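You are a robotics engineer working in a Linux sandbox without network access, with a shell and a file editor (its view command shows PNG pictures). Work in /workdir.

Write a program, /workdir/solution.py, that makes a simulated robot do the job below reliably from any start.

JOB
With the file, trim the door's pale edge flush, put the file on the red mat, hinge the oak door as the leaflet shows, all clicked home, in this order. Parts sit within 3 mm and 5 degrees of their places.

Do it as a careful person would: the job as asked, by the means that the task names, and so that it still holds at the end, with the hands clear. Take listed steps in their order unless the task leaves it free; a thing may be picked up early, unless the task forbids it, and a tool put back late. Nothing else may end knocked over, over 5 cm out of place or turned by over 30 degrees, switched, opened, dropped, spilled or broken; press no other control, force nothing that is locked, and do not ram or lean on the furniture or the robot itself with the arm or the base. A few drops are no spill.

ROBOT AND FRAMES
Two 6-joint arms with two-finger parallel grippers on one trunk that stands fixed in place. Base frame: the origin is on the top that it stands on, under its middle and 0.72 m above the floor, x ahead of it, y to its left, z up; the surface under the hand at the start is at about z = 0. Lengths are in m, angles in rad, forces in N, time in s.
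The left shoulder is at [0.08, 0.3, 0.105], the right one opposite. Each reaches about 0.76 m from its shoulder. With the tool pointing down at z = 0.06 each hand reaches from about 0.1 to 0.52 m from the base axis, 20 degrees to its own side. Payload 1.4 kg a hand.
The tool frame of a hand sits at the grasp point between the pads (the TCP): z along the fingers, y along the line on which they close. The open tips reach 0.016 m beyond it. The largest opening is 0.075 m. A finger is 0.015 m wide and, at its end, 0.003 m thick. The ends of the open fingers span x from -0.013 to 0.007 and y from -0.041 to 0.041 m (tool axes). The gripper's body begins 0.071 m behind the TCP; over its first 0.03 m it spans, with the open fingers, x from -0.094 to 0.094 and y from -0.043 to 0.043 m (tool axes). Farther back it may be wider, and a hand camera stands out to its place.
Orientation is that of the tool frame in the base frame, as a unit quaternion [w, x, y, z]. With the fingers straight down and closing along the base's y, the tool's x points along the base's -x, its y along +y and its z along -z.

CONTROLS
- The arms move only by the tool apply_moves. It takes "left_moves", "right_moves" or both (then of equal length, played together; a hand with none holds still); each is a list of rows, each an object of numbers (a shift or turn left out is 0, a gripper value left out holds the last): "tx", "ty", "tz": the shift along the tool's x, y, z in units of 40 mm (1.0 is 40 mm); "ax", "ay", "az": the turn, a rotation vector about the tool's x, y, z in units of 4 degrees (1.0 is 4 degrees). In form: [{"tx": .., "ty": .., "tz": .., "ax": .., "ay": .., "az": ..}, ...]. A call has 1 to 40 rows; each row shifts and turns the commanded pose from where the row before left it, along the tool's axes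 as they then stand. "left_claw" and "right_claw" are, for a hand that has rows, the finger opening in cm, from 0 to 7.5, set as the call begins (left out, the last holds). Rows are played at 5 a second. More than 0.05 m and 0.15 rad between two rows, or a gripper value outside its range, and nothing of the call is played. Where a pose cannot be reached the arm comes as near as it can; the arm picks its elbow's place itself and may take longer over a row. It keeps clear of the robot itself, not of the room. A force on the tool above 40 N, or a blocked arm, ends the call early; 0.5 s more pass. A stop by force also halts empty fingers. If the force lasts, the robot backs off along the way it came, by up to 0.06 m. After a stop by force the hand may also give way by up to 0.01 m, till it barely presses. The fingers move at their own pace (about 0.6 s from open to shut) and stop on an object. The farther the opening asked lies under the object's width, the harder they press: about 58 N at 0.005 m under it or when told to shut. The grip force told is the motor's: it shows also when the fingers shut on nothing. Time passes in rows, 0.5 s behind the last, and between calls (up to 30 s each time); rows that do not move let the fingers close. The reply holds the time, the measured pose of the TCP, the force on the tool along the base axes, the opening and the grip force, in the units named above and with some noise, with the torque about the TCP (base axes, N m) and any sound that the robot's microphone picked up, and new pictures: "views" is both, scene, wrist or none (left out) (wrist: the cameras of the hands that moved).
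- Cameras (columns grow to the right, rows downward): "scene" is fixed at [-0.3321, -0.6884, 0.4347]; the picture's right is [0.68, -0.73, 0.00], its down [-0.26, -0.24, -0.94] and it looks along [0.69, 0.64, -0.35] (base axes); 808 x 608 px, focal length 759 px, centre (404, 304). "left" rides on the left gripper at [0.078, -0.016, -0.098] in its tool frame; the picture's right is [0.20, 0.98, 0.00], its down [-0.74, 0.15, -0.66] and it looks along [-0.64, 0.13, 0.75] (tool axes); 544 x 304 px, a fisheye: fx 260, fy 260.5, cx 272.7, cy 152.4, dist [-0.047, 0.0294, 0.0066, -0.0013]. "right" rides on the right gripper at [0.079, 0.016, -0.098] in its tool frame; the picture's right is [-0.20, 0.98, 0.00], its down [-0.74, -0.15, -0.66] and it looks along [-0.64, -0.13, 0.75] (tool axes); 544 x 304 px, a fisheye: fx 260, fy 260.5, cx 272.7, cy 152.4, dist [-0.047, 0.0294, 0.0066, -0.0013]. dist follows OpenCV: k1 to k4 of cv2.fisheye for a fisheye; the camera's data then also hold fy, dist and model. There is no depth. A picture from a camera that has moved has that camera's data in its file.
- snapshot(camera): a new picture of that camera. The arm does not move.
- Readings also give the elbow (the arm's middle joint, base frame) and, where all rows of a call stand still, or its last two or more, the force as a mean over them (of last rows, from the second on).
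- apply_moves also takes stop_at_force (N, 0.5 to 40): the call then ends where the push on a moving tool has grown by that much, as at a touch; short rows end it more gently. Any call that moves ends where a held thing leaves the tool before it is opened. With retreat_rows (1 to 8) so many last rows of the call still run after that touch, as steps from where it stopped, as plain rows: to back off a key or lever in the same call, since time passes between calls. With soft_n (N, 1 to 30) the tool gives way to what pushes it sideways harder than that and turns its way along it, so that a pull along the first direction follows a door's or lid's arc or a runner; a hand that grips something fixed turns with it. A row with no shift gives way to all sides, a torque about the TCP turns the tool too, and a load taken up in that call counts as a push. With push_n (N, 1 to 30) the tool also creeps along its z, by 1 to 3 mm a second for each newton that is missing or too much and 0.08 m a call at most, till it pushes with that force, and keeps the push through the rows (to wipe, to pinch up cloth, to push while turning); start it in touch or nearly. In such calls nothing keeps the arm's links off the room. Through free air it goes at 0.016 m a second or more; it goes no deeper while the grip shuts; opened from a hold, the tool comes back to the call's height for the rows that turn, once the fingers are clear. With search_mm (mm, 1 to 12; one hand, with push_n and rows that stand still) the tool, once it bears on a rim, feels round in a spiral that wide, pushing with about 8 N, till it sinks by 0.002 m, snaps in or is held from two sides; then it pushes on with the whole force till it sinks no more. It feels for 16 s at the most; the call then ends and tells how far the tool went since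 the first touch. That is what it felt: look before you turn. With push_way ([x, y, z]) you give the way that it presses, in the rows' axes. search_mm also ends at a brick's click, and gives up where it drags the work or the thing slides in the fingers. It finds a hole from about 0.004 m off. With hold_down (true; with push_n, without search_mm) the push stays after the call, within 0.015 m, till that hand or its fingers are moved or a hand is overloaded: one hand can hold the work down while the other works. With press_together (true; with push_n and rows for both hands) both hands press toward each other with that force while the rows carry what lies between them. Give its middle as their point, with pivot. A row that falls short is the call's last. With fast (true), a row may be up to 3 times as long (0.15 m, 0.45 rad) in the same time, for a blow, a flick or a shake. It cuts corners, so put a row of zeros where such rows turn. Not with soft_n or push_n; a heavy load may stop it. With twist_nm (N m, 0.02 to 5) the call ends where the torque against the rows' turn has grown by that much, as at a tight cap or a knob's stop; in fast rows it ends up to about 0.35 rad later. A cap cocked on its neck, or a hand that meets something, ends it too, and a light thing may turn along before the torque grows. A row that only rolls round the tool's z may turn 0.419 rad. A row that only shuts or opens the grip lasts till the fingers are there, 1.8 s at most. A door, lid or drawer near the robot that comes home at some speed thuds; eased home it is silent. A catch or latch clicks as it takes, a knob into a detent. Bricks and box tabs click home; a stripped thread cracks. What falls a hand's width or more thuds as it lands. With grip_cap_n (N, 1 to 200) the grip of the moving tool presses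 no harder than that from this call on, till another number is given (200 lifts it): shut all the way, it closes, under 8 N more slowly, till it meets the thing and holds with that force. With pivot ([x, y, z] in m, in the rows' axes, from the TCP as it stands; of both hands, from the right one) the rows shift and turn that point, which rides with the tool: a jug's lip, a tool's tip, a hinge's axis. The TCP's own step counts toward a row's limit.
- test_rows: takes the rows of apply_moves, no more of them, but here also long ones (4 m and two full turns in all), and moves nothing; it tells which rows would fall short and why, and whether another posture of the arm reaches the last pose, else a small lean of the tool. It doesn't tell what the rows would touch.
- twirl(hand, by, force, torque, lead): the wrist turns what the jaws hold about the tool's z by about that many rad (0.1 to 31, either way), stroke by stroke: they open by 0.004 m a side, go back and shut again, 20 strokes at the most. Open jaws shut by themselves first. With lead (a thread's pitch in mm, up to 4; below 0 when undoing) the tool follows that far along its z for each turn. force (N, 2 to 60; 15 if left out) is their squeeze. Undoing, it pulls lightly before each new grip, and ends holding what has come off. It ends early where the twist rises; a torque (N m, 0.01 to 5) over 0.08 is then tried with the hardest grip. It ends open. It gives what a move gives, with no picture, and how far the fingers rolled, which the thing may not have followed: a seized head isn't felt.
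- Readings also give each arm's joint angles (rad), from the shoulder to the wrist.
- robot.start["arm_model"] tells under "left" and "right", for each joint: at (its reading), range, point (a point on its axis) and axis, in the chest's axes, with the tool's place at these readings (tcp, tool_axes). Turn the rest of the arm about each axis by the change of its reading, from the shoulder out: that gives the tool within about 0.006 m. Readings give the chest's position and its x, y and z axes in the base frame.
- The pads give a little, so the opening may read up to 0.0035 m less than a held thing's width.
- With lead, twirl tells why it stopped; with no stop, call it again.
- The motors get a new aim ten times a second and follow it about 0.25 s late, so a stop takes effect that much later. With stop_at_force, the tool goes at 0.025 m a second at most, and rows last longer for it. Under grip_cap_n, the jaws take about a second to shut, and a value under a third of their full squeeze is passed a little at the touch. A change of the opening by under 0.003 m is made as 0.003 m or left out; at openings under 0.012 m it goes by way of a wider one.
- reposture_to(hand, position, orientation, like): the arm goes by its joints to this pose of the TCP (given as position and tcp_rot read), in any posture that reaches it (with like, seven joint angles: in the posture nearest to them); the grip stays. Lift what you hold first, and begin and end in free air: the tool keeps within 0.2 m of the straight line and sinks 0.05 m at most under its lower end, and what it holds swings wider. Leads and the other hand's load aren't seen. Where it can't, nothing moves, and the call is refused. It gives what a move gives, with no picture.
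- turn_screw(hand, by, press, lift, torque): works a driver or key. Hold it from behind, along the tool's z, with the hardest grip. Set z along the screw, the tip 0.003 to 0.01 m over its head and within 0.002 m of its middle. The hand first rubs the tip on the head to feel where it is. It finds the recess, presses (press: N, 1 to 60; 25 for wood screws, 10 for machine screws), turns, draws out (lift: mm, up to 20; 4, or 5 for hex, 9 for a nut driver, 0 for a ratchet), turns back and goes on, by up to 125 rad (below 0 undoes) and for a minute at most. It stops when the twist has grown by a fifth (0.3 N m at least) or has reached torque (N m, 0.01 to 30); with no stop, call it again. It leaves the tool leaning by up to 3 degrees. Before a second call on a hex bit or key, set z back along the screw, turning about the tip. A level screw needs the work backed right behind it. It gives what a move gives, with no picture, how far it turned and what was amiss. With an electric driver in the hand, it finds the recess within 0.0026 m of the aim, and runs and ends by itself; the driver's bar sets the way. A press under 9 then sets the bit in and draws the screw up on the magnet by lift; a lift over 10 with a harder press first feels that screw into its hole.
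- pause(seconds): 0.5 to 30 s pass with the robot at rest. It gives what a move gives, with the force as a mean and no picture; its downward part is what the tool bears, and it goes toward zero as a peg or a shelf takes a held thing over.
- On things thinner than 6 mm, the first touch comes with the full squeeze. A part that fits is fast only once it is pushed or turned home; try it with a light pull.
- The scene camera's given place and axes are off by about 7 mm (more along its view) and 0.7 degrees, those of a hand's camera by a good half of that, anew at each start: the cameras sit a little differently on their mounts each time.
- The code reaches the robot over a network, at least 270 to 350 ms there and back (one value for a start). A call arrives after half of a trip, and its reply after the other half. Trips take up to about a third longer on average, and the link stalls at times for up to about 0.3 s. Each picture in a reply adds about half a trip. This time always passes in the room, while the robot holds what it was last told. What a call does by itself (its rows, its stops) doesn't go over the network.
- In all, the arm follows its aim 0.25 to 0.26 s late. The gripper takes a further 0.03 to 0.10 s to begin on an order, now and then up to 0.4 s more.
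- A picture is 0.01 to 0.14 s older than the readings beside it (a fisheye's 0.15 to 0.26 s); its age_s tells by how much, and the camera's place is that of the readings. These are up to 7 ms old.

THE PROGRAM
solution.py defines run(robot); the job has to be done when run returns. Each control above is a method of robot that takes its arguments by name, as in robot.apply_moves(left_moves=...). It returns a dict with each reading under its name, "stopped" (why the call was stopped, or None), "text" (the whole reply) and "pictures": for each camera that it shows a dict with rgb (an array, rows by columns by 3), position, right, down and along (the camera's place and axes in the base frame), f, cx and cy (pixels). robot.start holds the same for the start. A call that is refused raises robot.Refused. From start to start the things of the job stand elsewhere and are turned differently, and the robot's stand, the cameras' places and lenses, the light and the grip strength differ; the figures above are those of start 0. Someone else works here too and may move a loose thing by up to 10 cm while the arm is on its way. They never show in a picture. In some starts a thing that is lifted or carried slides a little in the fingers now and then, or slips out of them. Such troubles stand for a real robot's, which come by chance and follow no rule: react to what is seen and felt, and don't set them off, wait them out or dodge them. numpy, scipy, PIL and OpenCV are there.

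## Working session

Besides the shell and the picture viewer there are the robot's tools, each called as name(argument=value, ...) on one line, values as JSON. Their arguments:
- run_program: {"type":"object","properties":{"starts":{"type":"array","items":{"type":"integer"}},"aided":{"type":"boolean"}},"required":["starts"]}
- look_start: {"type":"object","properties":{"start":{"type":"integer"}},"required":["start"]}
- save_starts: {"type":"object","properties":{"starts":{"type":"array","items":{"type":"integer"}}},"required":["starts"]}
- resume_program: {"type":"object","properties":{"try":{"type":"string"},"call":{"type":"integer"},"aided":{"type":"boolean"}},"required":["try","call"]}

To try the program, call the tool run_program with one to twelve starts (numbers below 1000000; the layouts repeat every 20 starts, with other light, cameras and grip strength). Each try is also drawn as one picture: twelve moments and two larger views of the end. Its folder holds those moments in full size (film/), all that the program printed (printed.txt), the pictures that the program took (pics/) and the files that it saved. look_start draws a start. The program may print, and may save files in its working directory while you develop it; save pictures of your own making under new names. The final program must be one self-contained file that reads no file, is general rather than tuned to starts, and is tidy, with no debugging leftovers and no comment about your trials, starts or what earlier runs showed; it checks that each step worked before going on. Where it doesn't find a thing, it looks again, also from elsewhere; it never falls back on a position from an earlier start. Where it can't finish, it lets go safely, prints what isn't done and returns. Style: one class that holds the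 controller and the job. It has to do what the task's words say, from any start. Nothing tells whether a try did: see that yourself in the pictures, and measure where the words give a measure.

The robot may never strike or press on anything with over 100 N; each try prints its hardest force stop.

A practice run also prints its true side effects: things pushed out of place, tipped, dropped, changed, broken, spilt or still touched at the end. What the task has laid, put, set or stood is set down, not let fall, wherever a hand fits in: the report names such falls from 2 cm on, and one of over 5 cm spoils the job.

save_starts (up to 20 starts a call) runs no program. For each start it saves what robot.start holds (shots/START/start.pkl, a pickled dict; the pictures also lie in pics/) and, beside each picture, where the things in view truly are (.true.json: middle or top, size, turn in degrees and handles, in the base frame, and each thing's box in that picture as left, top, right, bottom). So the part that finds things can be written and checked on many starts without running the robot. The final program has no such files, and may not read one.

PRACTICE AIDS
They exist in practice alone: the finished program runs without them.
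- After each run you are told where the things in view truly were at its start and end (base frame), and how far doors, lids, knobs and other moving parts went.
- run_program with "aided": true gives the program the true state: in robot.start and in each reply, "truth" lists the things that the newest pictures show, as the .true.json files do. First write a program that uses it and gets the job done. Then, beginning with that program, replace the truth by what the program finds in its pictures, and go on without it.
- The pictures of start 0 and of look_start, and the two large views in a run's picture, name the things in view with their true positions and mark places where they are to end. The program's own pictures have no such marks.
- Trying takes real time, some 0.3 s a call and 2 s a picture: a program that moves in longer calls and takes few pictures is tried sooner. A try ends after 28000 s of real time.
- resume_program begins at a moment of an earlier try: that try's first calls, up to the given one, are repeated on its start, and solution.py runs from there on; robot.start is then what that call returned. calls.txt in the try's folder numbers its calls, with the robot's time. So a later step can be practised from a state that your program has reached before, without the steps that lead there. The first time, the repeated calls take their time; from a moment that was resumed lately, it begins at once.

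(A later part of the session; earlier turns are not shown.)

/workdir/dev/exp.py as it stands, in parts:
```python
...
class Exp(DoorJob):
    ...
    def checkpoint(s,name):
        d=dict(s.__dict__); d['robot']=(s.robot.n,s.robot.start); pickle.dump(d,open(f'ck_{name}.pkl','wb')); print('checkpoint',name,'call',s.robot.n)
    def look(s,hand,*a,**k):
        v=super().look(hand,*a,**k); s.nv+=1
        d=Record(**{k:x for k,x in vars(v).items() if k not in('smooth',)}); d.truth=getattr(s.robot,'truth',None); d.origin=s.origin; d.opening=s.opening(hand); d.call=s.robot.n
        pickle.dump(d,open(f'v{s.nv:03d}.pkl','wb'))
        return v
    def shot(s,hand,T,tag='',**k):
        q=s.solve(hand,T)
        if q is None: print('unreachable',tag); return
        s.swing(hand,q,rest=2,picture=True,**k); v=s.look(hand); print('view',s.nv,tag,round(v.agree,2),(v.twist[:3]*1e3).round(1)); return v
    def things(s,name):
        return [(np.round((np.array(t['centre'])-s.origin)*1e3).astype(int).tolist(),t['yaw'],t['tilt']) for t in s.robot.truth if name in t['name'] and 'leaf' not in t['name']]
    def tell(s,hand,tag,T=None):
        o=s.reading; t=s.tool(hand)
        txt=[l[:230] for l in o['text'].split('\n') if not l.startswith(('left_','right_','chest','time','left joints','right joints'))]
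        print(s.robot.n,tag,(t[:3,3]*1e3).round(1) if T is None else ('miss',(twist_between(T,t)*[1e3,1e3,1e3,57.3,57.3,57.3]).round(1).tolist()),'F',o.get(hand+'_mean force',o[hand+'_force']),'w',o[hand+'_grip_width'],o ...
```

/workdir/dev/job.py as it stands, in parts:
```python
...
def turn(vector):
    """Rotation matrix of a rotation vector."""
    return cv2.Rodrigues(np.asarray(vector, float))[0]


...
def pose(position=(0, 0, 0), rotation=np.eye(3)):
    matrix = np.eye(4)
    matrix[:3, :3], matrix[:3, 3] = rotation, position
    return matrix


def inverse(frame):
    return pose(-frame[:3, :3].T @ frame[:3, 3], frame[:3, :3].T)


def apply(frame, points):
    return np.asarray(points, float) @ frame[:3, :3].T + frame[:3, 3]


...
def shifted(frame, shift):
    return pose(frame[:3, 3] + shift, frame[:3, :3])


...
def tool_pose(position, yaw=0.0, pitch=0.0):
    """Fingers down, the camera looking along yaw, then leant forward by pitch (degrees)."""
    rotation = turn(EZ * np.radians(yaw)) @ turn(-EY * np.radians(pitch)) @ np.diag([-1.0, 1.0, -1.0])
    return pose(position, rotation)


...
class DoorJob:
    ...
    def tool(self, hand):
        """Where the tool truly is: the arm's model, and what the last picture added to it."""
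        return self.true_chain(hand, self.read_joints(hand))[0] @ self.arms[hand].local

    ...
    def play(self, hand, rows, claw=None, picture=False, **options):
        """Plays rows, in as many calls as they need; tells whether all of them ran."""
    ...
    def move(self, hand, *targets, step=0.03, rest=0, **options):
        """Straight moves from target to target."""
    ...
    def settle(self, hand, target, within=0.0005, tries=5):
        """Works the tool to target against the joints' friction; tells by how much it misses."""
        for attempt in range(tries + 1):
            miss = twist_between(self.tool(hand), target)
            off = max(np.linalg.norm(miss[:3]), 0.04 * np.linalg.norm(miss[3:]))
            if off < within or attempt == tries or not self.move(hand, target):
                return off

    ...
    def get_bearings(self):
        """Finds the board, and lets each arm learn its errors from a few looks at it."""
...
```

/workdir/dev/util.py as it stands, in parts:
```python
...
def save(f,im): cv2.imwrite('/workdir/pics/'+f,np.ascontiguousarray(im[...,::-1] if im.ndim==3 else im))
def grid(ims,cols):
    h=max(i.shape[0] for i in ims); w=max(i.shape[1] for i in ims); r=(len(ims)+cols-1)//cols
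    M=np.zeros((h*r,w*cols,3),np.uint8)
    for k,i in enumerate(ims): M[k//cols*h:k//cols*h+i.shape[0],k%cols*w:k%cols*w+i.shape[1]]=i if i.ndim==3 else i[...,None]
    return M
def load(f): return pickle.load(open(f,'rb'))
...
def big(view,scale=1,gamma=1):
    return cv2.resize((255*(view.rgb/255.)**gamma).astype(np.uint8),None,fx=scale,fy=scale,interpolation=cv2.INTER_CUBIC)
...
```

```bash
cd /workdir; cat dev/exp.py dev/util.py dev/t7.py dev/mont.py; ls runs runs/007_start26 runs/007_start46
```

```text
import os, time, glob
from util import *
class Spy:
    """counts calls, keeps replies"""
    def __init__(s,robot,n=0): s.r=robot; s.start=robot.start; s.Refused=robot.Refused; s.n=n; s.job=None; s.last=robot.start
    def __getattr__(s,name):
        f=getattr(s.r,name)
        def g(**k):
            o=f(**k); s.n+=1; s.last=o
            if 'truth' in o and o.get('pictures'): s.truth=o['truth']
            return o
        return g
class Exp(DoorJob):
    def __init__(s,robot,resume=None):
        if resume:
            s.__dict__.update(load(resume)); n=s.robot; s.robot=Spy(robot,n[0]); s.robot.start=n[1]; s.nv=1000
        else:
            super().__init__(Spy(robot)); s.nv=0
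            s.num=int(os.getcwd().split('start')[1].split('_')[0]); s.origin=true_board(s.num)
    def checkpoint(s,name):
        d=dict(s.__dict__); d['robot']=(s.robot.n,s.robot.start); pickle.dump(d,open(f'ck_{name}.pkl','wb')); print('checkpoint',name,'call',s.robot.n)
    def look(s,hand,*a,**k):
        v=super().look(hand,*a,**k); s.nv+=1
        d=Record(**{k:x for k,x in vars(v).items() if k not in('smooth',)}); d.truth=getattr(s.robot,'truth',None); d.origin=s.origin; d.opening=s.opening(hand); d.call=s.robot.n
        pickle.dump(d,open(f'v{s.nv:03d}.pkl','wb'))
        return v
    def shot(s,hand,T,tag='',**k):
        q=s.solve(hand,T)
        if q is None: print('unreachable',tag); return
        s.swing(hand,q,rest=2,picture=True,**k); v=s.look(hand); print('view',s.nv,tag,round(v.agree,2),(v.twist[:3]*1e3).round(1)); return v
    def things(s,name):
        return [(np.round((np.array(t['centre'])-s.origin)*1e3).astype(int).tolist(),t['yaw'],t['tilt']) for t in s.robot.truth if name in t['name'] and 'leaf' not in t['name']]
    def tell(s,hand,tag,T=None):
        o=s.reading; t=s.tool(hand)
        txt=[l[:230] for l in o['text'].split('\n') if not l.startswith(('left_','right_','chest','time','left joints','right joints'))]
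        print(s.robot.n,tag,(t[:3,3]*1e3).round(1) if T is None else ('miss',(twist_between(T,t)*[1e3,1e3,1e3,57.3,57.3,57.3]).round(1).tolist()),'F',o.get(hand+'_mean force',o[hand+'_force']),'w',o[hand+'_grip_width'],o[hand+'_gripper_force'],o['stopped'] or '',*txt)
import pickle, cv2, numpy as np
from job import *
np.set_printoptions(linewidth=200,suppress=True,precision=2)
def save(f,im): cv2.imwrite('/workdir/pics/'+f,np.ascontiguousarray(im[...,::-1] if im.ndim==3 else im))
def grid(ims,cols):
    h=max(i.shape[0] for i in ims); w=max(i.shape[1] for i in ims); r=(len(ims)+cols-1)//cols
    M=np.zeros((h*r,w*cols,3),np.uint8)
    for k,i in enumerate(ims): M[k//cols*h:k//cols*h+i.shape[0],k%cols*w:k%cols*w+i.shape[1]]=i if i.ndim==3 else i[...,None]
    return M
def load(f): return pickle.load(open(f,'rb'))
def start(s): return load(f'/workdir/shots/{s}/start.pkl')
def true_board(s):
    import json
    return np.array([t for t in json.load(open(f'/workdir/shots/{s%20}/pics/000_scene.true.json'))['things'] if 'board' in t['name']][0]['centre'][:2]+[0])
def big(view,scale=1,gamma=1):
    return cv2.resize((255*(view.rgb/255.)**gamma).astype(np.uint8),None,fx=scale,fy=scale,interpolation=cv2.INTER_CUBIC)
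def dots(im,view,P,scale=1,col=(0,255,0),r=1):
    for u in (project(view,P)+.5)*scale-.5:
        if abs(u).max()<1e4: cv2.circle(im,tuple(np.round(u*8).astype(int).tolist()),int(r*8),col,-1,cv2.LINE_AA,3)
    return im
def lines(im,view,Ls,scale=1,col=(0,255,0)):
    for L in Ls:
        uv=(project(view,L)+0.5)*scale-0.5
        cv2.polylines(im,[np.round(np.clip(uv,-5000,5000)*8).astype(np.int32)],False,col,1,cv2.LINE_AA,3)
    return im
def outline(im,mask,scale=1,col=(0,255,255)):
    m=cv2.resize(mask.astype(np.uint8),None,fx=scale,fy=scale,interpolation=cv2.INTER_NEAREST)
    cv2.drawContours(im,cv2.findContours(m,cv2.RETR_LIST,cv2.CHAIN_APPROX_NONE)[0],-1,col,1); return im
from util import *
def ortho(v,x0,x1,y0,y1,z,res,gamma=.8):
    P=plane_grid(np.arange(x1,x0,-res),np.arange(y1,y0,-res),z); im=(255*(sample(v.rgb,project(v,P),0,cv2.INTER_CUBIC)/255.)**gamma).astype(np.uint8)
    return im
def ticks(im,x1,y1,res,x0=0,y0=0,step=.01):
    for k in range(-40,40):
        r=int(round((x1-x0-k*step)/res)); c=int(round((y1-y0-k*step)/res))
        if 0<=r<im.shape[0]: im[r,:8]=(0,255,0); cv2.putText(im,str(round(k*step*1000)),(9,r+3),0,.3,(0,255,0))
        if 0<=c<im.shape[1]: im[:8,c]=(0,255,0); cv2.putText(im,str(round(k*step*1000)),(c-6,17),0,.3,(0,255,0))
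    return im
if __name__=='__main__':
    ims=[]
    for n,z in ((9,.04),(10,.04),(13,.04),(9,.0195),(10,.0195),(13,.0195)):
        v=load(f'../runs/007_start26/v{n:03d}.pkl'); ims.append(ticks(ortho(v,-.145,-.04,.197,.273,z,.00025),-.04,.273,.00025,-.12,.235))
    A=grid(ims,6)
    ims=[]
    for n in (12,15,16):
        v=load(f'../runs/007_start26/v{n:03d}.pkl'); ims.append(big(v,3,.8)[3*30:3*190,3*170:3*372][::-1,::-1])
    B=grid(ims,3); save('a.png',np.vstack([A[:,:1818],B]))
import sys
from PIL import Image, ImageDraw
def mont(files,out,cols=3,scale=1.0,rot=False):
    ims=[Image.open(f).convert('RGB') for f in files]
    if rot: ims=[i.rotate(180) for i in ims]
    ims=[i.resize((int(i.width*scale),int(i.height*scale)),Image.LANCZOS) for i in ims]
    w=max(i.width for i in ims); h=max(i.height for i in ims)
    rows=(len(ims)+cols-1)//cols
    M=Image.new('RGB',(w*cols,h*rows))
    for k,(i,f) in enumerate(zip(ims,files)):
        ImageDraw.Draw(i).text((3,3),f.split('/')[-1],fill=(0,255,0))
        M.paste(i,((k%cols)*w,(k//cols)*h))
    M.save(out)
if __name__=='__main__':
    out,cols,scale,rot=sys.argv[1:5]
    mont(sys.argv[5:],out,int(cols),float(scale),rot=='1')
runs:
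002_start0
004_start1
004_start26
004_start6
005_start26
006_start26
007_start26
007_start46

runs/007_start26:
calls.txt
ck_cal.pkl
film
film.png
pics
printed.txt
solution.py
v001.pkl
v002.pkl
v003.pkl
v004.pkl
v005.pkl
v006.pkl
v007.pkl
v008.pkl
v009.pkl
v010.pkl
v011.pkl
v012.pkl
v013.pkl
v014.pkl
v015.pkl
v016.pkl
v017.pkl
v018.pkl
v019.pkl
v020.pkl

runs/007_start46:
T11.pkl
T13.pkl
T15.pkl
calls.txt
ck_cal.pkl
film
film.png
pics
printed.txt
solution.py
v001.pkl
v002.pkl
v003.pkl
v004.pkl
v005.pkl
v006.pkl
v007.pkl
v008.pkl
v009.pkl
v010.pkl
v011.pkl
v012.pkl
v013.pkl
v014.pkl
v015.pkl
v016.pkl
v017.pkl
v018.pkl
v019.pkl
v020.pkl
```

```bash
cd /workdir/dev; cat > t8.py <<'E'
from util import *
ims=[big(load(f'../runs/007_start46/v{n:03d}.pkl'),1.6,.8)[::-1,::-1] for n in (16,17,18,19,20,13)]
save('a.png',grid(ims,2))
ims=[big(load(f'../runs/007_start26/v{n:03d}.pkl'),3,.8)[3*30:3*230,3*150:3*392][::-1,::-1] for n in (17,18,19)]
save('b.png',grid(ims,3))
E
python3 t8.py; cat ../shots/6/pics/000_scene.true.json | head -c 3500
```

```text
{"time_s": 0.0, "things": [{"name": "file", "centre": [0.369, -0.275, 0.028], "size": [0.377, 0.025, 0.022], "yaw": 30.0, "tilt": 1, "foot_top_z": [0.013, 0.044], "box": [455, 358, 536, 529]}, {"name": "small oak door", "centre": [0.319, 0.03, 0.041], "size": [0.3, 0.2, 0.018], "yaw": -90.0, "tilt": 0, "foot_top_z": [0.032, 0.05], "box": [266, 214, 454, 395]}, {"name": "red mat", "top": [0.369, -0.275, 0.021], "size": [0.236, 0.34], "yaw": -90.0}, {"name": "cup hinge", "centre": [0.275, 0.265, 0.023], "size": [0.064, 0.089, 0.033], "yaw": -90.0, "tilt": 0, "foot_top_z": [0.007, 0.04], "box": [241, 211, 293, 254]}, {"name": "cup hinge", "centre": [0.275, 0.365, 0.023], "size": [0.064, 0.089, 0.033], "yaw": -90.0, "tilt": 0, "foot_top_z":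 [0.007, 0.04], "box": [214, 179, 264, 220]}, {"name": "expanding pin", "centre": [0.369, 0.24, 0.017], "size": [0.013, 0.013, 0.022], "yaw": -90.0, "tilt": 0, "foot_top_z": [0.006, 0.028], "box": [318, 211, 325, 220]}, {"name": "expanding pin", "centre": [0.369, 0.285, 0.017], "size": [0.013, 0.013, 0.022], "yaw": -90.0, "tilt": 0, "foot_top_z": [0.006, 0.028], "box": [305, 197, 312, 205]}, {"name": "arm cover", "centre": [0.444, 0.265, 0.019], "size": [0.017, 0.038, 0.014], "yaw": -90.0, "tilt": 0, "foot_top_z": [0.012, 0.026], "box": [337, 181, 358, 197]}, {"name": "expanding pin", "centre": [0.369, 0.33, 0.017], "size": [0.013, 0.013, 0.022], "yaw": -90.0, "tilt": 0, "foot_top_z": [0.006, 0.028], "box": [292, 182, 299, 190]}, {"name": "expanding pin", "centre": [0.369, 0.375, 0.017], "size": [0.013, 0.013, 0.022], "yaw": -90.0, "tilt": 0, "foot_top_z": [0.006, 0.028], "box": [279, 168, 286, 176]}, {"name": "arm cover", "centre": [0.444, 0.315, 0.019], "size": [0.017, 0.038, 0.014], "yaw": -90.0, "tilt": 0, "foot_top_z": [0.012, 0.026], "box": [323, 166, 343, 181]}, {"name": "press leaflet", "centre": [0.644, 0.255, 0.133], "size": [0.42, 0.193, 0.265], "yaw": -90.0, "tilt": 0, "foot_top_z": [0.0, 0.265], "box": [347, 0, 546, 242]}, {"name": "hinge leaflet", "centre": [0.644, -0.195, 0.133], "size": [0.42, 0.193, 0.265], "yaw": -90.0, "tilt": 0, "foot_top_z": [0.0, 0.265], "box": [475, 109, 767, 423]}, {"name": "door job board", "centre": [0.369, 0.03, 0.021], "size": [0.86, 0.35, 0.041], "yaw": -90.0, "tilt": 0, "foot_top_z": [0.0, 0.041], "box": [184, 127, 642, 556]}]}
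```

View /workdir/pics/a.png

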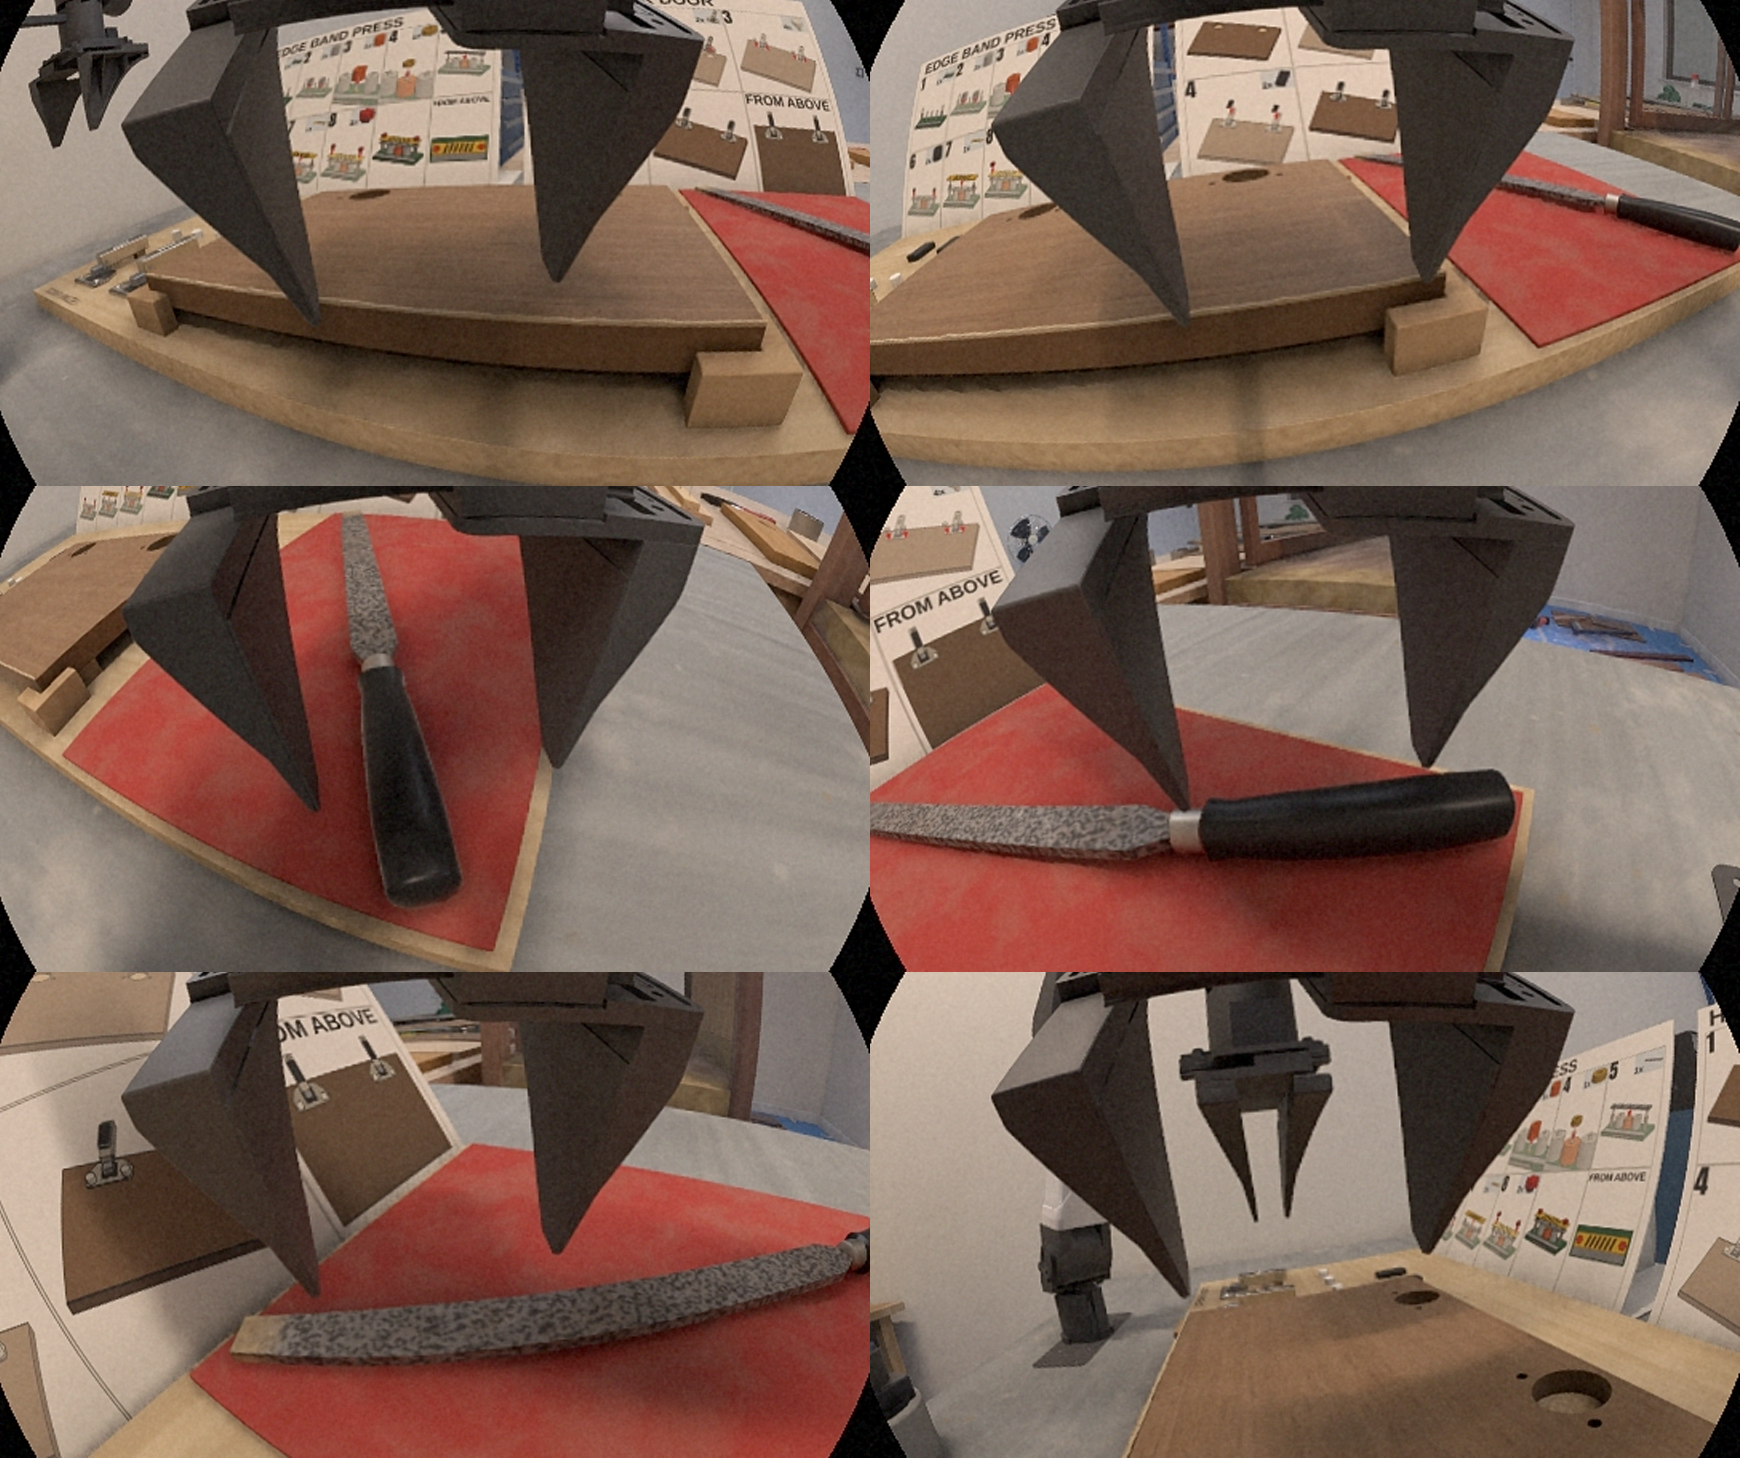

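View /workdir/pics/b.png

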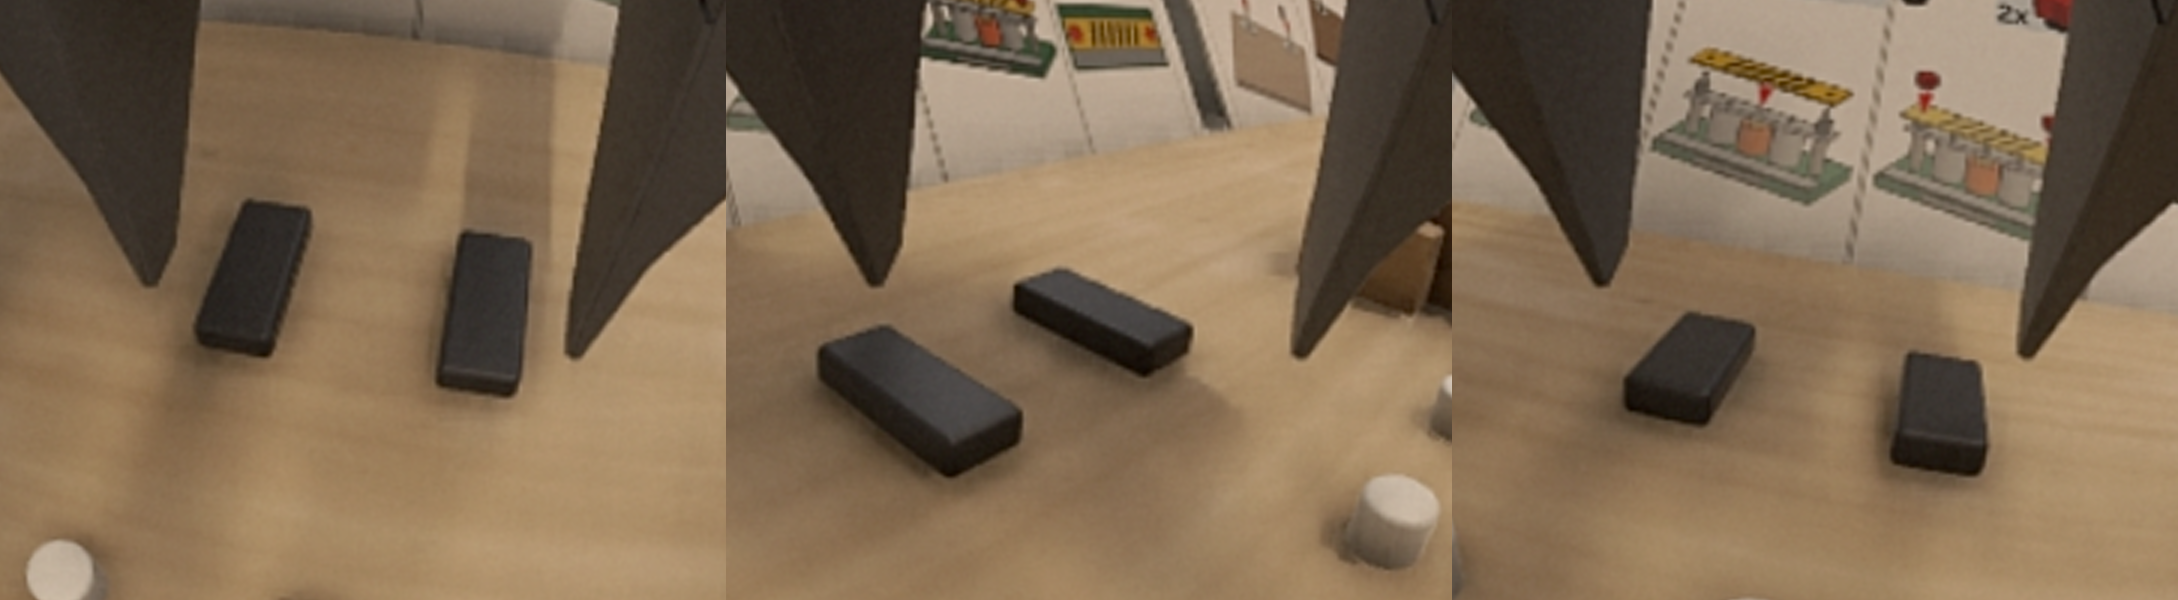

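View /workdir/start0/pics/000_scene.png

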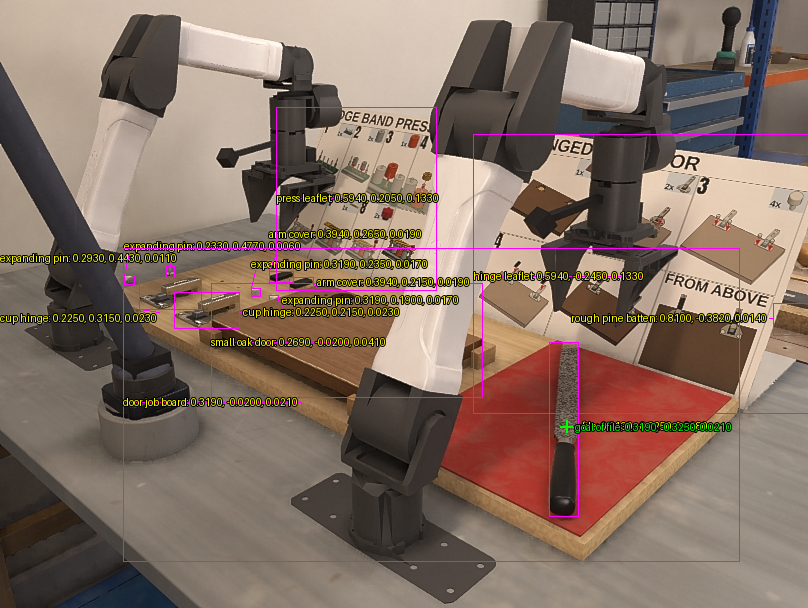

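```bash
cd /workdir; cat > solution.py <<'E'
import sys; sys.path.insert(0,'/workdir/dev')
from exp import *
def run(robot):
    j=Exp(robot); print(j.get_bearings(),(j.board[:3,3]-j.origin)*1e3); j.checkpoint('cal')
    h='right'
    F=pose((0,MAT_Y,.028),turn(EZ*np.radians(30)))
    pitch=0 if j.num==26 else 25
    G=tool_pose(apply(F,(-.093,0,.0095)),30,pitch)
    j.shot(h,shifted(G,(0,0,.04)),'pre')
    j.move(h,G,rest=1); j.settle(h,G,.001,2); j.tell(h,'at',G)
    j.play(h,[{}]*5,claw=0,picture=True); j.tell(h,'shut',G); j.look(h)
    inhand=inverse(j.tool(h))@F
    j.move(h,shifted(G,(0,0,.06)),rest=3,picture=True); j.tell(h,'lift'); j.look(h); print(j.things('file'))
    j.checkpoint('held')
    j.shot('left',tool_pose((-.14,.16,.10),-90,30),'watch')
    def fp(y,s,dz,yaw=60,tilt=4):
        R=turn(-EY*np.radians(tilt))@turn(EZ*np.radians(yaw))
        return pose(np.array([-.15,y,.052+.003+dz])-R@np.array([s,0,0]),R)@inverse(inhand)
    j.move(h,fp(-.05,0,.03),rest=2,picture=True); j.look(h)
    for dz in (.01,.005,.002,0,-.002,-.004,-.006,-.009):
        T=fp(-.05,0,dz); j.move(h,T,rest=3); j.tell(h,f'dz {dz}',T)
    j.play(h,[{}],picture=True); j.look(h); print(j.things('file')); j.look('left')
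    for k in range(2):
        path=[]
        for i in range(4): path+=[fp(-.05,-.04,-.006),fp(-.05,.04,-.006)]
        j.move(h,*path,step=.02,rest=2,picture=True); j.tell(h,'strokes'); j.look(h); print(j.things('file'),j.things('door'))
    j.move(h,fp(-.05,0,.05)); j.move(h,shifted(G,(0,0,.06)))
    j.shot('left',tool_pose((-.15,-.0,.08),-30,30),'after')
    j.shot('left',tool_pose((-.16,.03,.08),0,30),'after')
    print(j.robot.truth)
E
```

```text
(no output)
```

run_program(starts=[26,46], aided=true)

```text
start 26: the program ran to its end; ended at 98 s after 34 calls; force stops 0; side effects: hd file is still touched; picture: runs/008_start26/film.png
truly, at the start (base frame, m): file middle [0.369, -0.275, 0.028], turned 30.0 degrees; small oak door middle [0.319, 0.03, 0.041], turned -90.0 degrees; red mat top [0.369, -0.275, 0.021], turned -90.0 degrees; cup hinge middle [0.275, 0.265, 0.023], turned -90.0 degrees; cup hinge middle [0.275, 0.365, 0.023], turned -90.0 degrees; expanding pin middle [0.369, 0.24, 0.017], turned -90.0 degrees; expanding pin middle [0.369, 0.285, 0.017], turned -90.0 degrees; arm cover middle [0.444, 0.265, 0.019], turned -90.0 degrees; expanding pin middle [0.369, 0.33, 0.017], turned -90.0 degrees; expanding pin middle [0.369, 0.375, 0.017], turned -90.0 degrees; arm cover middle [0.444, 0.315, 0.019], turned -90.0 degrees; press leaflet middle [0.644, 0.255, 0.133], turned -90.0 degrees; hinge leaflet middle [0.644, -0.195, 0.133], turned -90.0 degrees; door job board middle [0.369, 0.03, 0.021], turned -90.0 degrees
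truly, at the end (base frame, m): file middle [0.365, -0.275, 0.097], turned 29.0 degrees; small oak door middle [0.319, 0.03, 0.041], turned -90.0 degrees; red mat top [0.369, -0.275, 0.021], turned -90.0 degrees; cup hinge middle [0.275, 0.265, 0.023], turned -90.0 degrees; cup hinge middle [0.275, 0.365, 0.023], turned -90.0 degrees; expanding pin middle [0.369, 0.24, 0.017], turned -90.0 degrees; expanding pin middle [0.369, 0.285, 0.017], turned -90.0 degrees; arm cover middle [0.444, 0.265, 0.019], turned -90.0 degrees; expanding pin middle [0.369, 0.33, 0.017], turned -90.0 degrees; expanding pin middle [0.369, 0.375, 0.017], turned -90.0 degrees; arm cover middle [0.444, 0.315, 0.019], turned -90.0 degrees; door job board middle [0.369, 0.03, 0.021], turned -90.0 degrees; hinge leaflet middle [0.644, -0.195, 0.133], turned -90.0 degrees
.59] w 0.0207 50.8 
24 dz -0.004 ('miss', [0.8, 2.4, 0.6, 0.4, -0.2, -0.0]) F [0.03, 0.32, -0.81] w 0.0207 50.6 
25 dz -0.006 ('miss', [0.9, 2.3, 0.9, 0.5, -0.2, -0.0]) F [0.38, 0.83, 0.97] w 0.0207 50.8 
26 dz -0.009 ('miss', [0.6, 2.1, 1.0, 0.8, -0.4, -0.0]) F [0.27, 0.09, 0.88] w 0.0207 51.3 
[([-149, -48, 54], 60.0, 6)]
29 strokes [-217.1 -167.7   51.4] F [1.09, 0.89, -1.45] w 0.0207 51.0 
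[([-170, -88, 53], 60.0, 7)] [([-50, 0, 41], -90.0, 0), ([0, 0, 21], -90.0, 0)]
30 strokes [-218.1 -166.    55.9] F [1.0, 0.96, -1.05] w 0.0207 51.1 
[([-172, -85, 60], 60.0, 8)] [([-50, 0, 41], -90.0, 0), ([0, 0, 21], -90.0, 0)]
view 18 after 0.89 [ 1.4  0.9 -2.2]
view 19 after 0.88 [ 0.2  1.7 -2.6]
[{'name': 'file', 'centre': [0.365, -0.275, 0.097], 'size': [0.377, 0.025, 0.022], 'yaw': 29.0, 'tilt': 5, 'foot_top_z': [0.07, 0.124]}, {'name': 'small oak door', 'centre': [0.319, 0.03, 0.041], 'size': [0.3, 0.2, 0.018], 'yaw': -90.0, 'tilt': 0, 'foot_top_z': [0.032, 0.05]}, {'name': 'red mat', 'top': [0.369, -0.275, 0.021], 'size': [0.236, 0.34], 'yaw': -90.0}, {'name': 'cup hinge', 'centre': [0.275, 0.265, 0.023], 'size': [0.064, 0.089, 0.033], 'yaw': -90.0, 'tilt': 0, 'foot_top_z': [0.007, 0.04]}, {'name': 'cup hinge', 'centre': [0.275, 0.365, 0.023], 'size': [0.064, 0.089, 0.033], 'yaw': -90.0, 'tilt': 0, 'foot_top_z': [0.007, 0.04]}, {'name': 'expanding pin', 'centre': [0.369, 0.24, 0.017], 'size': [0.013, 0.013, 0.022], 'yaw': -90.0, 'tilt': 0, 'foot_top_z': [0.006, 0.028]}, {'name': 'expanding pin', 'centre': [0.369, 0.285, 0.017], 'size': [0.013, 0.013, 0.022], 'yaw': -90.0, 'tilt': 0, 'foot_top_z': [0.006, 0.028]}, {'name': 'arm cover', 'centre': [0.444, 0.265, 0.019], 'size': [0.017, 0.038, 0.014], 'yaw': -90.0, 'tilt': 0, 'foot_top_z': [0.012, 0.026]}, {'name': 'expanding pin', 'centre': [0.369, 0.33, 0.017], 'size': [0.013, 0.013, 0.022], 'yaw': -90.0, 'tilt': 0, 'foot_top_z': [0.006, 0.028]}, {'name': 'expanding pin', 'centre': [0.369, 0.375, 0.017], 'size': [0.013, 0.013, 0.022], 'yaw': -90.0, 'tilt': 0, 'foot_top_z': [0.006, 0.028]}, {'name': 'arm cover', 'centre': [0.444, 0.315, 0.019], 'size': [0.017, 0.038, 0.014], 'yaw': -90.0, 'tilt': 0, 'foot_top_z': [0.012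, 0.026]}, {'name': 'door job board', 'centre': [0.369, 0.03, 0.021], 'size': [0.86, 0.35, 0.041], 'yaw': -90.0, 'tilt': 0, 'foot_top_z': [0.0, 0.041]}, {'name': 'hinge leaflet', 'centre': [0.644, -0.195, 0.133], 'size': [0.42, 0.193, 0.265], 'yaw': -90.0, 'tilt': 0, 'foot_top_z': [0.0, 0.265]}]

start 46: the program ran to its end; ended at 86 s after 35 calls; force stops 0; side effects: hd file is still touched; picture: runs/008_start46/film.png
truly, at the start (base frame, m): file middle [0.369, -0.275, 0.028], turned 30.0 degrees; small oak door middle [0.319, 0.03, 0.041], turned -90.0 degrees; red mat top [0.369, -0.275, 0.021], turned -90.0 degrees; cup hinge middle [0.275, 0.265, 0.023], turned -90.0 degrees; cup hinge middle [0.275, 0.365, 0.023], turned -90.0 degrees; expanding pin middle [0.369, 0.24, 0.017], turned -90.0 degrees; expanding pin middle [0.369, 0.285, 0.017], turned -90.0 degrees; arm cover middle [0.444, 0.265, 0.019], turned -90.0 degrees; expanding pin middle [0.369, 0.33, 0.017], turned -90.0 degrees; expanding pin middle [0.369, 0.375, 0.017], turned -90.0 degrees; arm cover middle [0.444, 0.315, 0.019], turned -90.0 degrees; press leaflet middle [0.644, 0.255, 0.133], turned -90.0 degrees; hinge leaflet middle [0.644, -0.195, 0.133], turned -90.0 degrees; door job board middle [0.369, 0.03, 0.021], turned -90.0 degrees
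truly, at the end (base frame, m): file middle [0.363, -0.272, 0.095], turned 28.0 degrees; small oak door middle [0.319, 0.03, 0.041], turned -90.0 degrees; red mat top [0.369, -0.275, 0.021], turned -90.0 degrees; cup hinge middle [0.275, 0.265, 0.023], turned -90.0 degrees; cup hinge middle [0.275, 0.365, 0.023], turned -90.0 degrees; expanding pin middle [0.369, 0.24, 0.017], turned -90.0 degrees; expanding pin middle [0.369, 0.285, 0.017], turned -90.0 degrees; arm cover middle [0.444, 0.265, 0.019], turned -90.0 degrees; expanding pin middle [0.369, 0.33, 0.017], turned -90.0 degrees; expanding pin middle [0.369, 0.375, 0.017], turned -90.0 degrees; arm cover middle [0.444, 0.315, 0.019], turned -90.0 degrees; door job board middle [0.369, 0.03, 0.021], turned -90.0 degrees; hinge leaflet middle [0.644, -0.195, 0.133], turned -90.0 degrees
.88] w 0.0205 50.7 
[([-148, -46, 53], 60.0, 4)]
30 strokes [-208.  -149.    50.1] F [0.4, 1.3, -1.9] w 0.0205 50.6  right hand out of reach, approached as far as the arm can: row 6 (row 6: the arm would meet the robot's body; short by 0.019 m and 0.0 rad)
[([-161, -72, 52], 60.0, 8)] [([-50, 0, 41], -90.0, 0), ([0, 0, 21], -90.0, 0)]
31 strokes [-209.3 -147.1   55.9] F [0.8, 0.1, -2.0] w 0.0205 51.1  right hand out of reach, approached as far as the arm can: row 8 (row 8: the arm would meet the robot's body; short by 0.016 m and 0.0 rad)
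[([-164, -70, 61], 60.0, 10)] [([-50, 0, 41], -90.0, 0), ([0, 0, 21], -90.0, 0)]
view 18 after 0.88 [ 2.   1.1 -2.5]
view 19 after 0.85 [ 0.2  1.2 -2.6]
[{'name': 'file', 'centre': [0.363, -0.272, 0.095], 'size': [0.377, 0.025, 0.022], 'yaw': 28.0, 'tilt': 6, 'foot_top_z': [0.064, 0.127]}, {'name': 'small oak door', 'centre': [0.319, 0.03, 0.041], 'size': [0.3, 0.2, 0.018], 'yaw': -90.0, 'tilt': 0, 'foot_top_z': [0.032, 0.05]}, {'name': 'red mat', 'top': [0.369, -0.275, 0.021], 'size': [0.236, 0.34], 'yaw': -90.0}, {'name': 'cup hinge', 'centre': [0.275, 0.265, 0.023], 'size': [0.064, 0.089, 0.033], 'yaw': -90.0, 'tilt': 0, 'foot_top_z': [0.007, 0.04]}, {'name': 'cup hinge', 'centre': [0.275, 0.365, 0.023], 'size': [0.064, 0.089, 0.033], 'yaw': -90.0, 'tilt': 0, 'foot_top_z': [0.007, 0.04]}, {'name': 'expanding pin', 'centre': [0.369, 0.24, 0.017], 'size': [0.013, 0.013, 0.022], 'yaw': -90.0, 'tilt': 0, 'foot_top_z': [0.006, 0.028]}, {'name': 'expanding pin', 'centre': [0.369, 0.285, 0.017], 'size': [0.013, 0.013, 0.022], 'yaw': -90.0, 'tilt': 0, 'foot_top_z': [0.006, 0.028]}, {'name': 'arm cover', 'centre': [0.444, 0.265, 0.019], 'size': [0.017, 0.038, 0.014], 'yaw': -90.0, 'tilt': 0, 'foot_top_z': [0.012, 0.026]}, {'name': 'expanding pin', 'centre': [0.369, 0.33, 0.017], 'size': [0.013, 0.013, 0.022], 'yaw': -90.0, 'tilt': 0, 'foot_top_z': [0.006, 0.028]}, {'name': 'expanding pin', 'centre': [0.369, 0.375, 0.017], 'size': [0.013, 0.013, 0.022], 'yaw': -90.0, 'tilt': 0, 'foot_top_z': [0.006, 0.028]}, {'name': 'arm cover', 'centre': [0.444, 0.315, 0.019], 'size': [0.017, 0.038, 0.014], 'yaw': -90.0, 'tilt': 0, 'foot_top_z': [0.012, 0.026]}, {'name': 'door job board', 'centre': [0.369, 0.03, 0.021], 'size': [0.86, 0.35, 0.041], 'yaw': -90.0, 'tilt': 0, 'foot_top_z': [0.0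, 0.041]}, {'name': 'hinge leaflet', 'centre': [0.644, -0.195, 0.133], 'size': [0.42, 0.193, 0.265], 'yaw': -90.0, 'tilt': 0, 'foot_top_z': [0.0, 0.265]}]
```

```bash
cd /workdir; for s in 26 46; do cut -c1-220 runs/008_start$s/printed.txt | grep -v name; done; cd dev; cat > sv.py <<'E'
"""sv.py out cols scale run:n,n,n ..."""
import sys,glob; from util import *
out,cols,scale=sys.argv[1],int(sys.argv[2]),float(sys.argv[3]); ims=[]
for a in sys.argv[4:]:
    r,ns=a.split(':'); d=glob.glob(f'/workdir/runs/{r}*')[0]
    for n in ns.split(','):
        im=big(load(f'{d}/v{int(n):03d}.pkl'),scale,.8)[::-1,::-1].copy(); cv2.putText(im,f'{r}:{n}',(4,14),0,.45,(0,255,0)); ims.append(im)
save(out,grid(ims,cols))
E
python3 sv.py a.png 3 1.1 008_start26:10,11,14,15,17,19 008_start46:10,14,19
```

```text
True [ 7. 15.  0.]
checkpoint cal call 11
view 9 pre 0.86 [-0.1 -0.5 -0.3]
14 at ('miss', [0.1, 0.1, 0.8, 0.0, -0.3, 0.0]) F [0.3, -1.0, 3.5] w 0.075 0.2 
15 shut ('miss', [-0.8, 0.3, 0.8, -0.2, 0.1, 0.0]) F [0.13, 0.29, 3.09] w 0.0207 50.9 
16 lift [ -82.8 -351.2   85.9] F [-0.03, 0.28, -2.55] w 0.0207 51.3 
[([-1, -305, 73], 30.0, 3)]
checkpoint held call 16
view 12 watch 0.93 [-0.   1.6 -0.4]
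19 dz 0.01 ('miss', [2.7, 1.7, 3.1, 0.1, -0.7, -0.0]) F [0.35, 0.25, -1.83] w 0.0207 50.8 
20 dz 0.005 ('miss', [-0.2, -0.2, -0.0, -0.0, -0.2, 0.1]) F [0.33, -0.19, -1.67] w 0.0207 50.6 
21 dz 0.002 ('miss', [0.6, 0.3, 1.2, 0.2, -0.3, -0.0]) F [0.13, -0.02, -1.65] w 0.0207 50.9 
22 dz 0 ('miss', [-0.6, -0.6, -1.4, -0.3, 0.2, -0.1]) F [0.01, -0.04, -1.45] w 0.0207 50.5 
23 dz -0.002 ('miss', [-0.2, -0.7, 0.6, -0.3, 0.2, -0.2]) F [-0.48, -0.15, -1.59] w 0.0207 50.8 
24 dz -0.004 ('miss', [0.8, 2.4, 0.6, 0.4, -0.2, -0.0]) F [0.03, 0.32, -0.81] w 0.0207 50.6 
25 dz -0.006 ('miss', [0.9, 2.3, 0.9, 0.5, -0.2, -0.0]) F [0.38, 0.83, 0.97] w 0.0207 50.8 
26 dz -0.009 ('miss', [0.6, 2.1, 1.0, 0.8, -0.4, -0.0]) F [0.27, 0.09, 0.88] w 0.0207 51.3 
[([-149, -48, 54], 60.0, 6)]
29 strokes [-217.1 -167.7   51.4] F [1.09, 0.89, -1.45] w 0.0207 51.0 
[([-170, -88, 53], 60.0, 7)] [([-50, 0, 41], -90.0, 0), ([0, 0, 21], -90.0, 0)]
30 strokes [-218.1 -166.    55.9] F [1.0, 0.96, -1.05] w 0.0207 51.1 
[([-172, -85, 60], 60.0, 8)] [([-50, 0, 41], -90.0, 0), ([0, 0, 21], -90.0, 0)]
view 18 after 0.89 [ 1.4  0.9 -2.2]
view 19 after 0.88 [ 0.2  1.7 -2.6]
True [-5.95  3.69  0.  ]
checkpoint cal call 11
view 9 pre 0.87 [ 0.4 -1.2 -0.4]
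15 at ('miss', [1.6, 0.9, 1.7, 0.4, -0.6, 0.2]) F [-1.1, 1.8, 3.6] w 0.075 0.0 
16 shut ('miss', [2.3, 0.1, 1.7, 0.3, -0.4, 0.2]) F [-0.61, 0.62, 5.29] w 0.0205 50.9 
17 lift [ -91.  -352.    81.4] F [-0.11, 0.32, -2.75] w 0.0205 50.4 
[([-13, -309, 65], 30.0, 5)]
checkpoint held call 17
view 12 watch 0.93 [ 0.3  1.3 -0.6]
20 dz 0.01 ('miss', [4.3, 3.1, 5.0, 0.4, -0.9, -0.4]) F [0.49, 0.19, -1.37] w 0.0205 51.3 
21 dz 0.005 ('miss', [-0.4, -0.6, -2.1, -0.0, 0.2, 0.1]) F [0.47, 0.46, -1.61] w 0.0205 50.9 
22 dz 0.002 ('miss', [0.2, 0.5, 0.4, 0.2, 0.1, 0.0]) F [0.18, -0.07, -1.61] w 0.0205 50.8 
23 dz 0 ('miss', [-1.0, -0.1, -0.9, -0.1, 0.0, 0.3]) F [0.23, -0.06, -1.79] w 0.0205 51.1 
24 dz -0.002 ('miss', [-0.2, -0.3, 0.2, -0.1, -0.0, 0.1]) F [-0.04, 0.14, -1.62] w 0.0205 51.3 
25 dz -0.004 ('miss', [0.9, 1.2, 0.5, 0.5, -0.3, 0.1]) F [-0.19, 0.27, -1.33] w 0.0205 51.5 
26 dz -0.006 ('miss', [0.5, 1.4, 2.0, 0.5, -0.3, -0.0]) F [-0.3, 0.15, -0.39] w 0.0205 51.3 
27 dz -0.009 ('miss', [2.3, 2.5, 3.3, 0.8, -0.3, -0.0]) F [-1.26, -0.47, 0.88] w 0.0205 50.7 
[([-148, -46, 53], 60.0, 4)]
30 strokes [-208.  -149.    50.1] F [0.4, 1.3, -1.9] w 0.0205 50.6  right hand out of reach, approached as far as the arm can: row 6 (row 6: the arm would meet the robot's body; short by 0.019 m and 0.0 rad)
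[([-161, -72, 52], 60.0, 8)] [([-50, 0, 41], -90.0, 0), ([0, 0, 21], -90.0, 0)]
31 strokes [-209.3 -147.1   55.9] F [0.8, 0.1, -2.0] w 0.0205 51.1  right hand out of reach, approached as far as the arm can: row 8 (row 8: the arm would meet the robot's body; short by 0.016 m and 0.0 rad)
[([-164, -70, 61], 60.0, 10)] [([-50, 0, 41], -90.0, 0), ([0, 0, 21], -90.0, 0)]
view 18 after 0.88 [ 2.   1.1 -2.5]
view 19 after 0.85 [ 0.2  1.2 -2.6]
```

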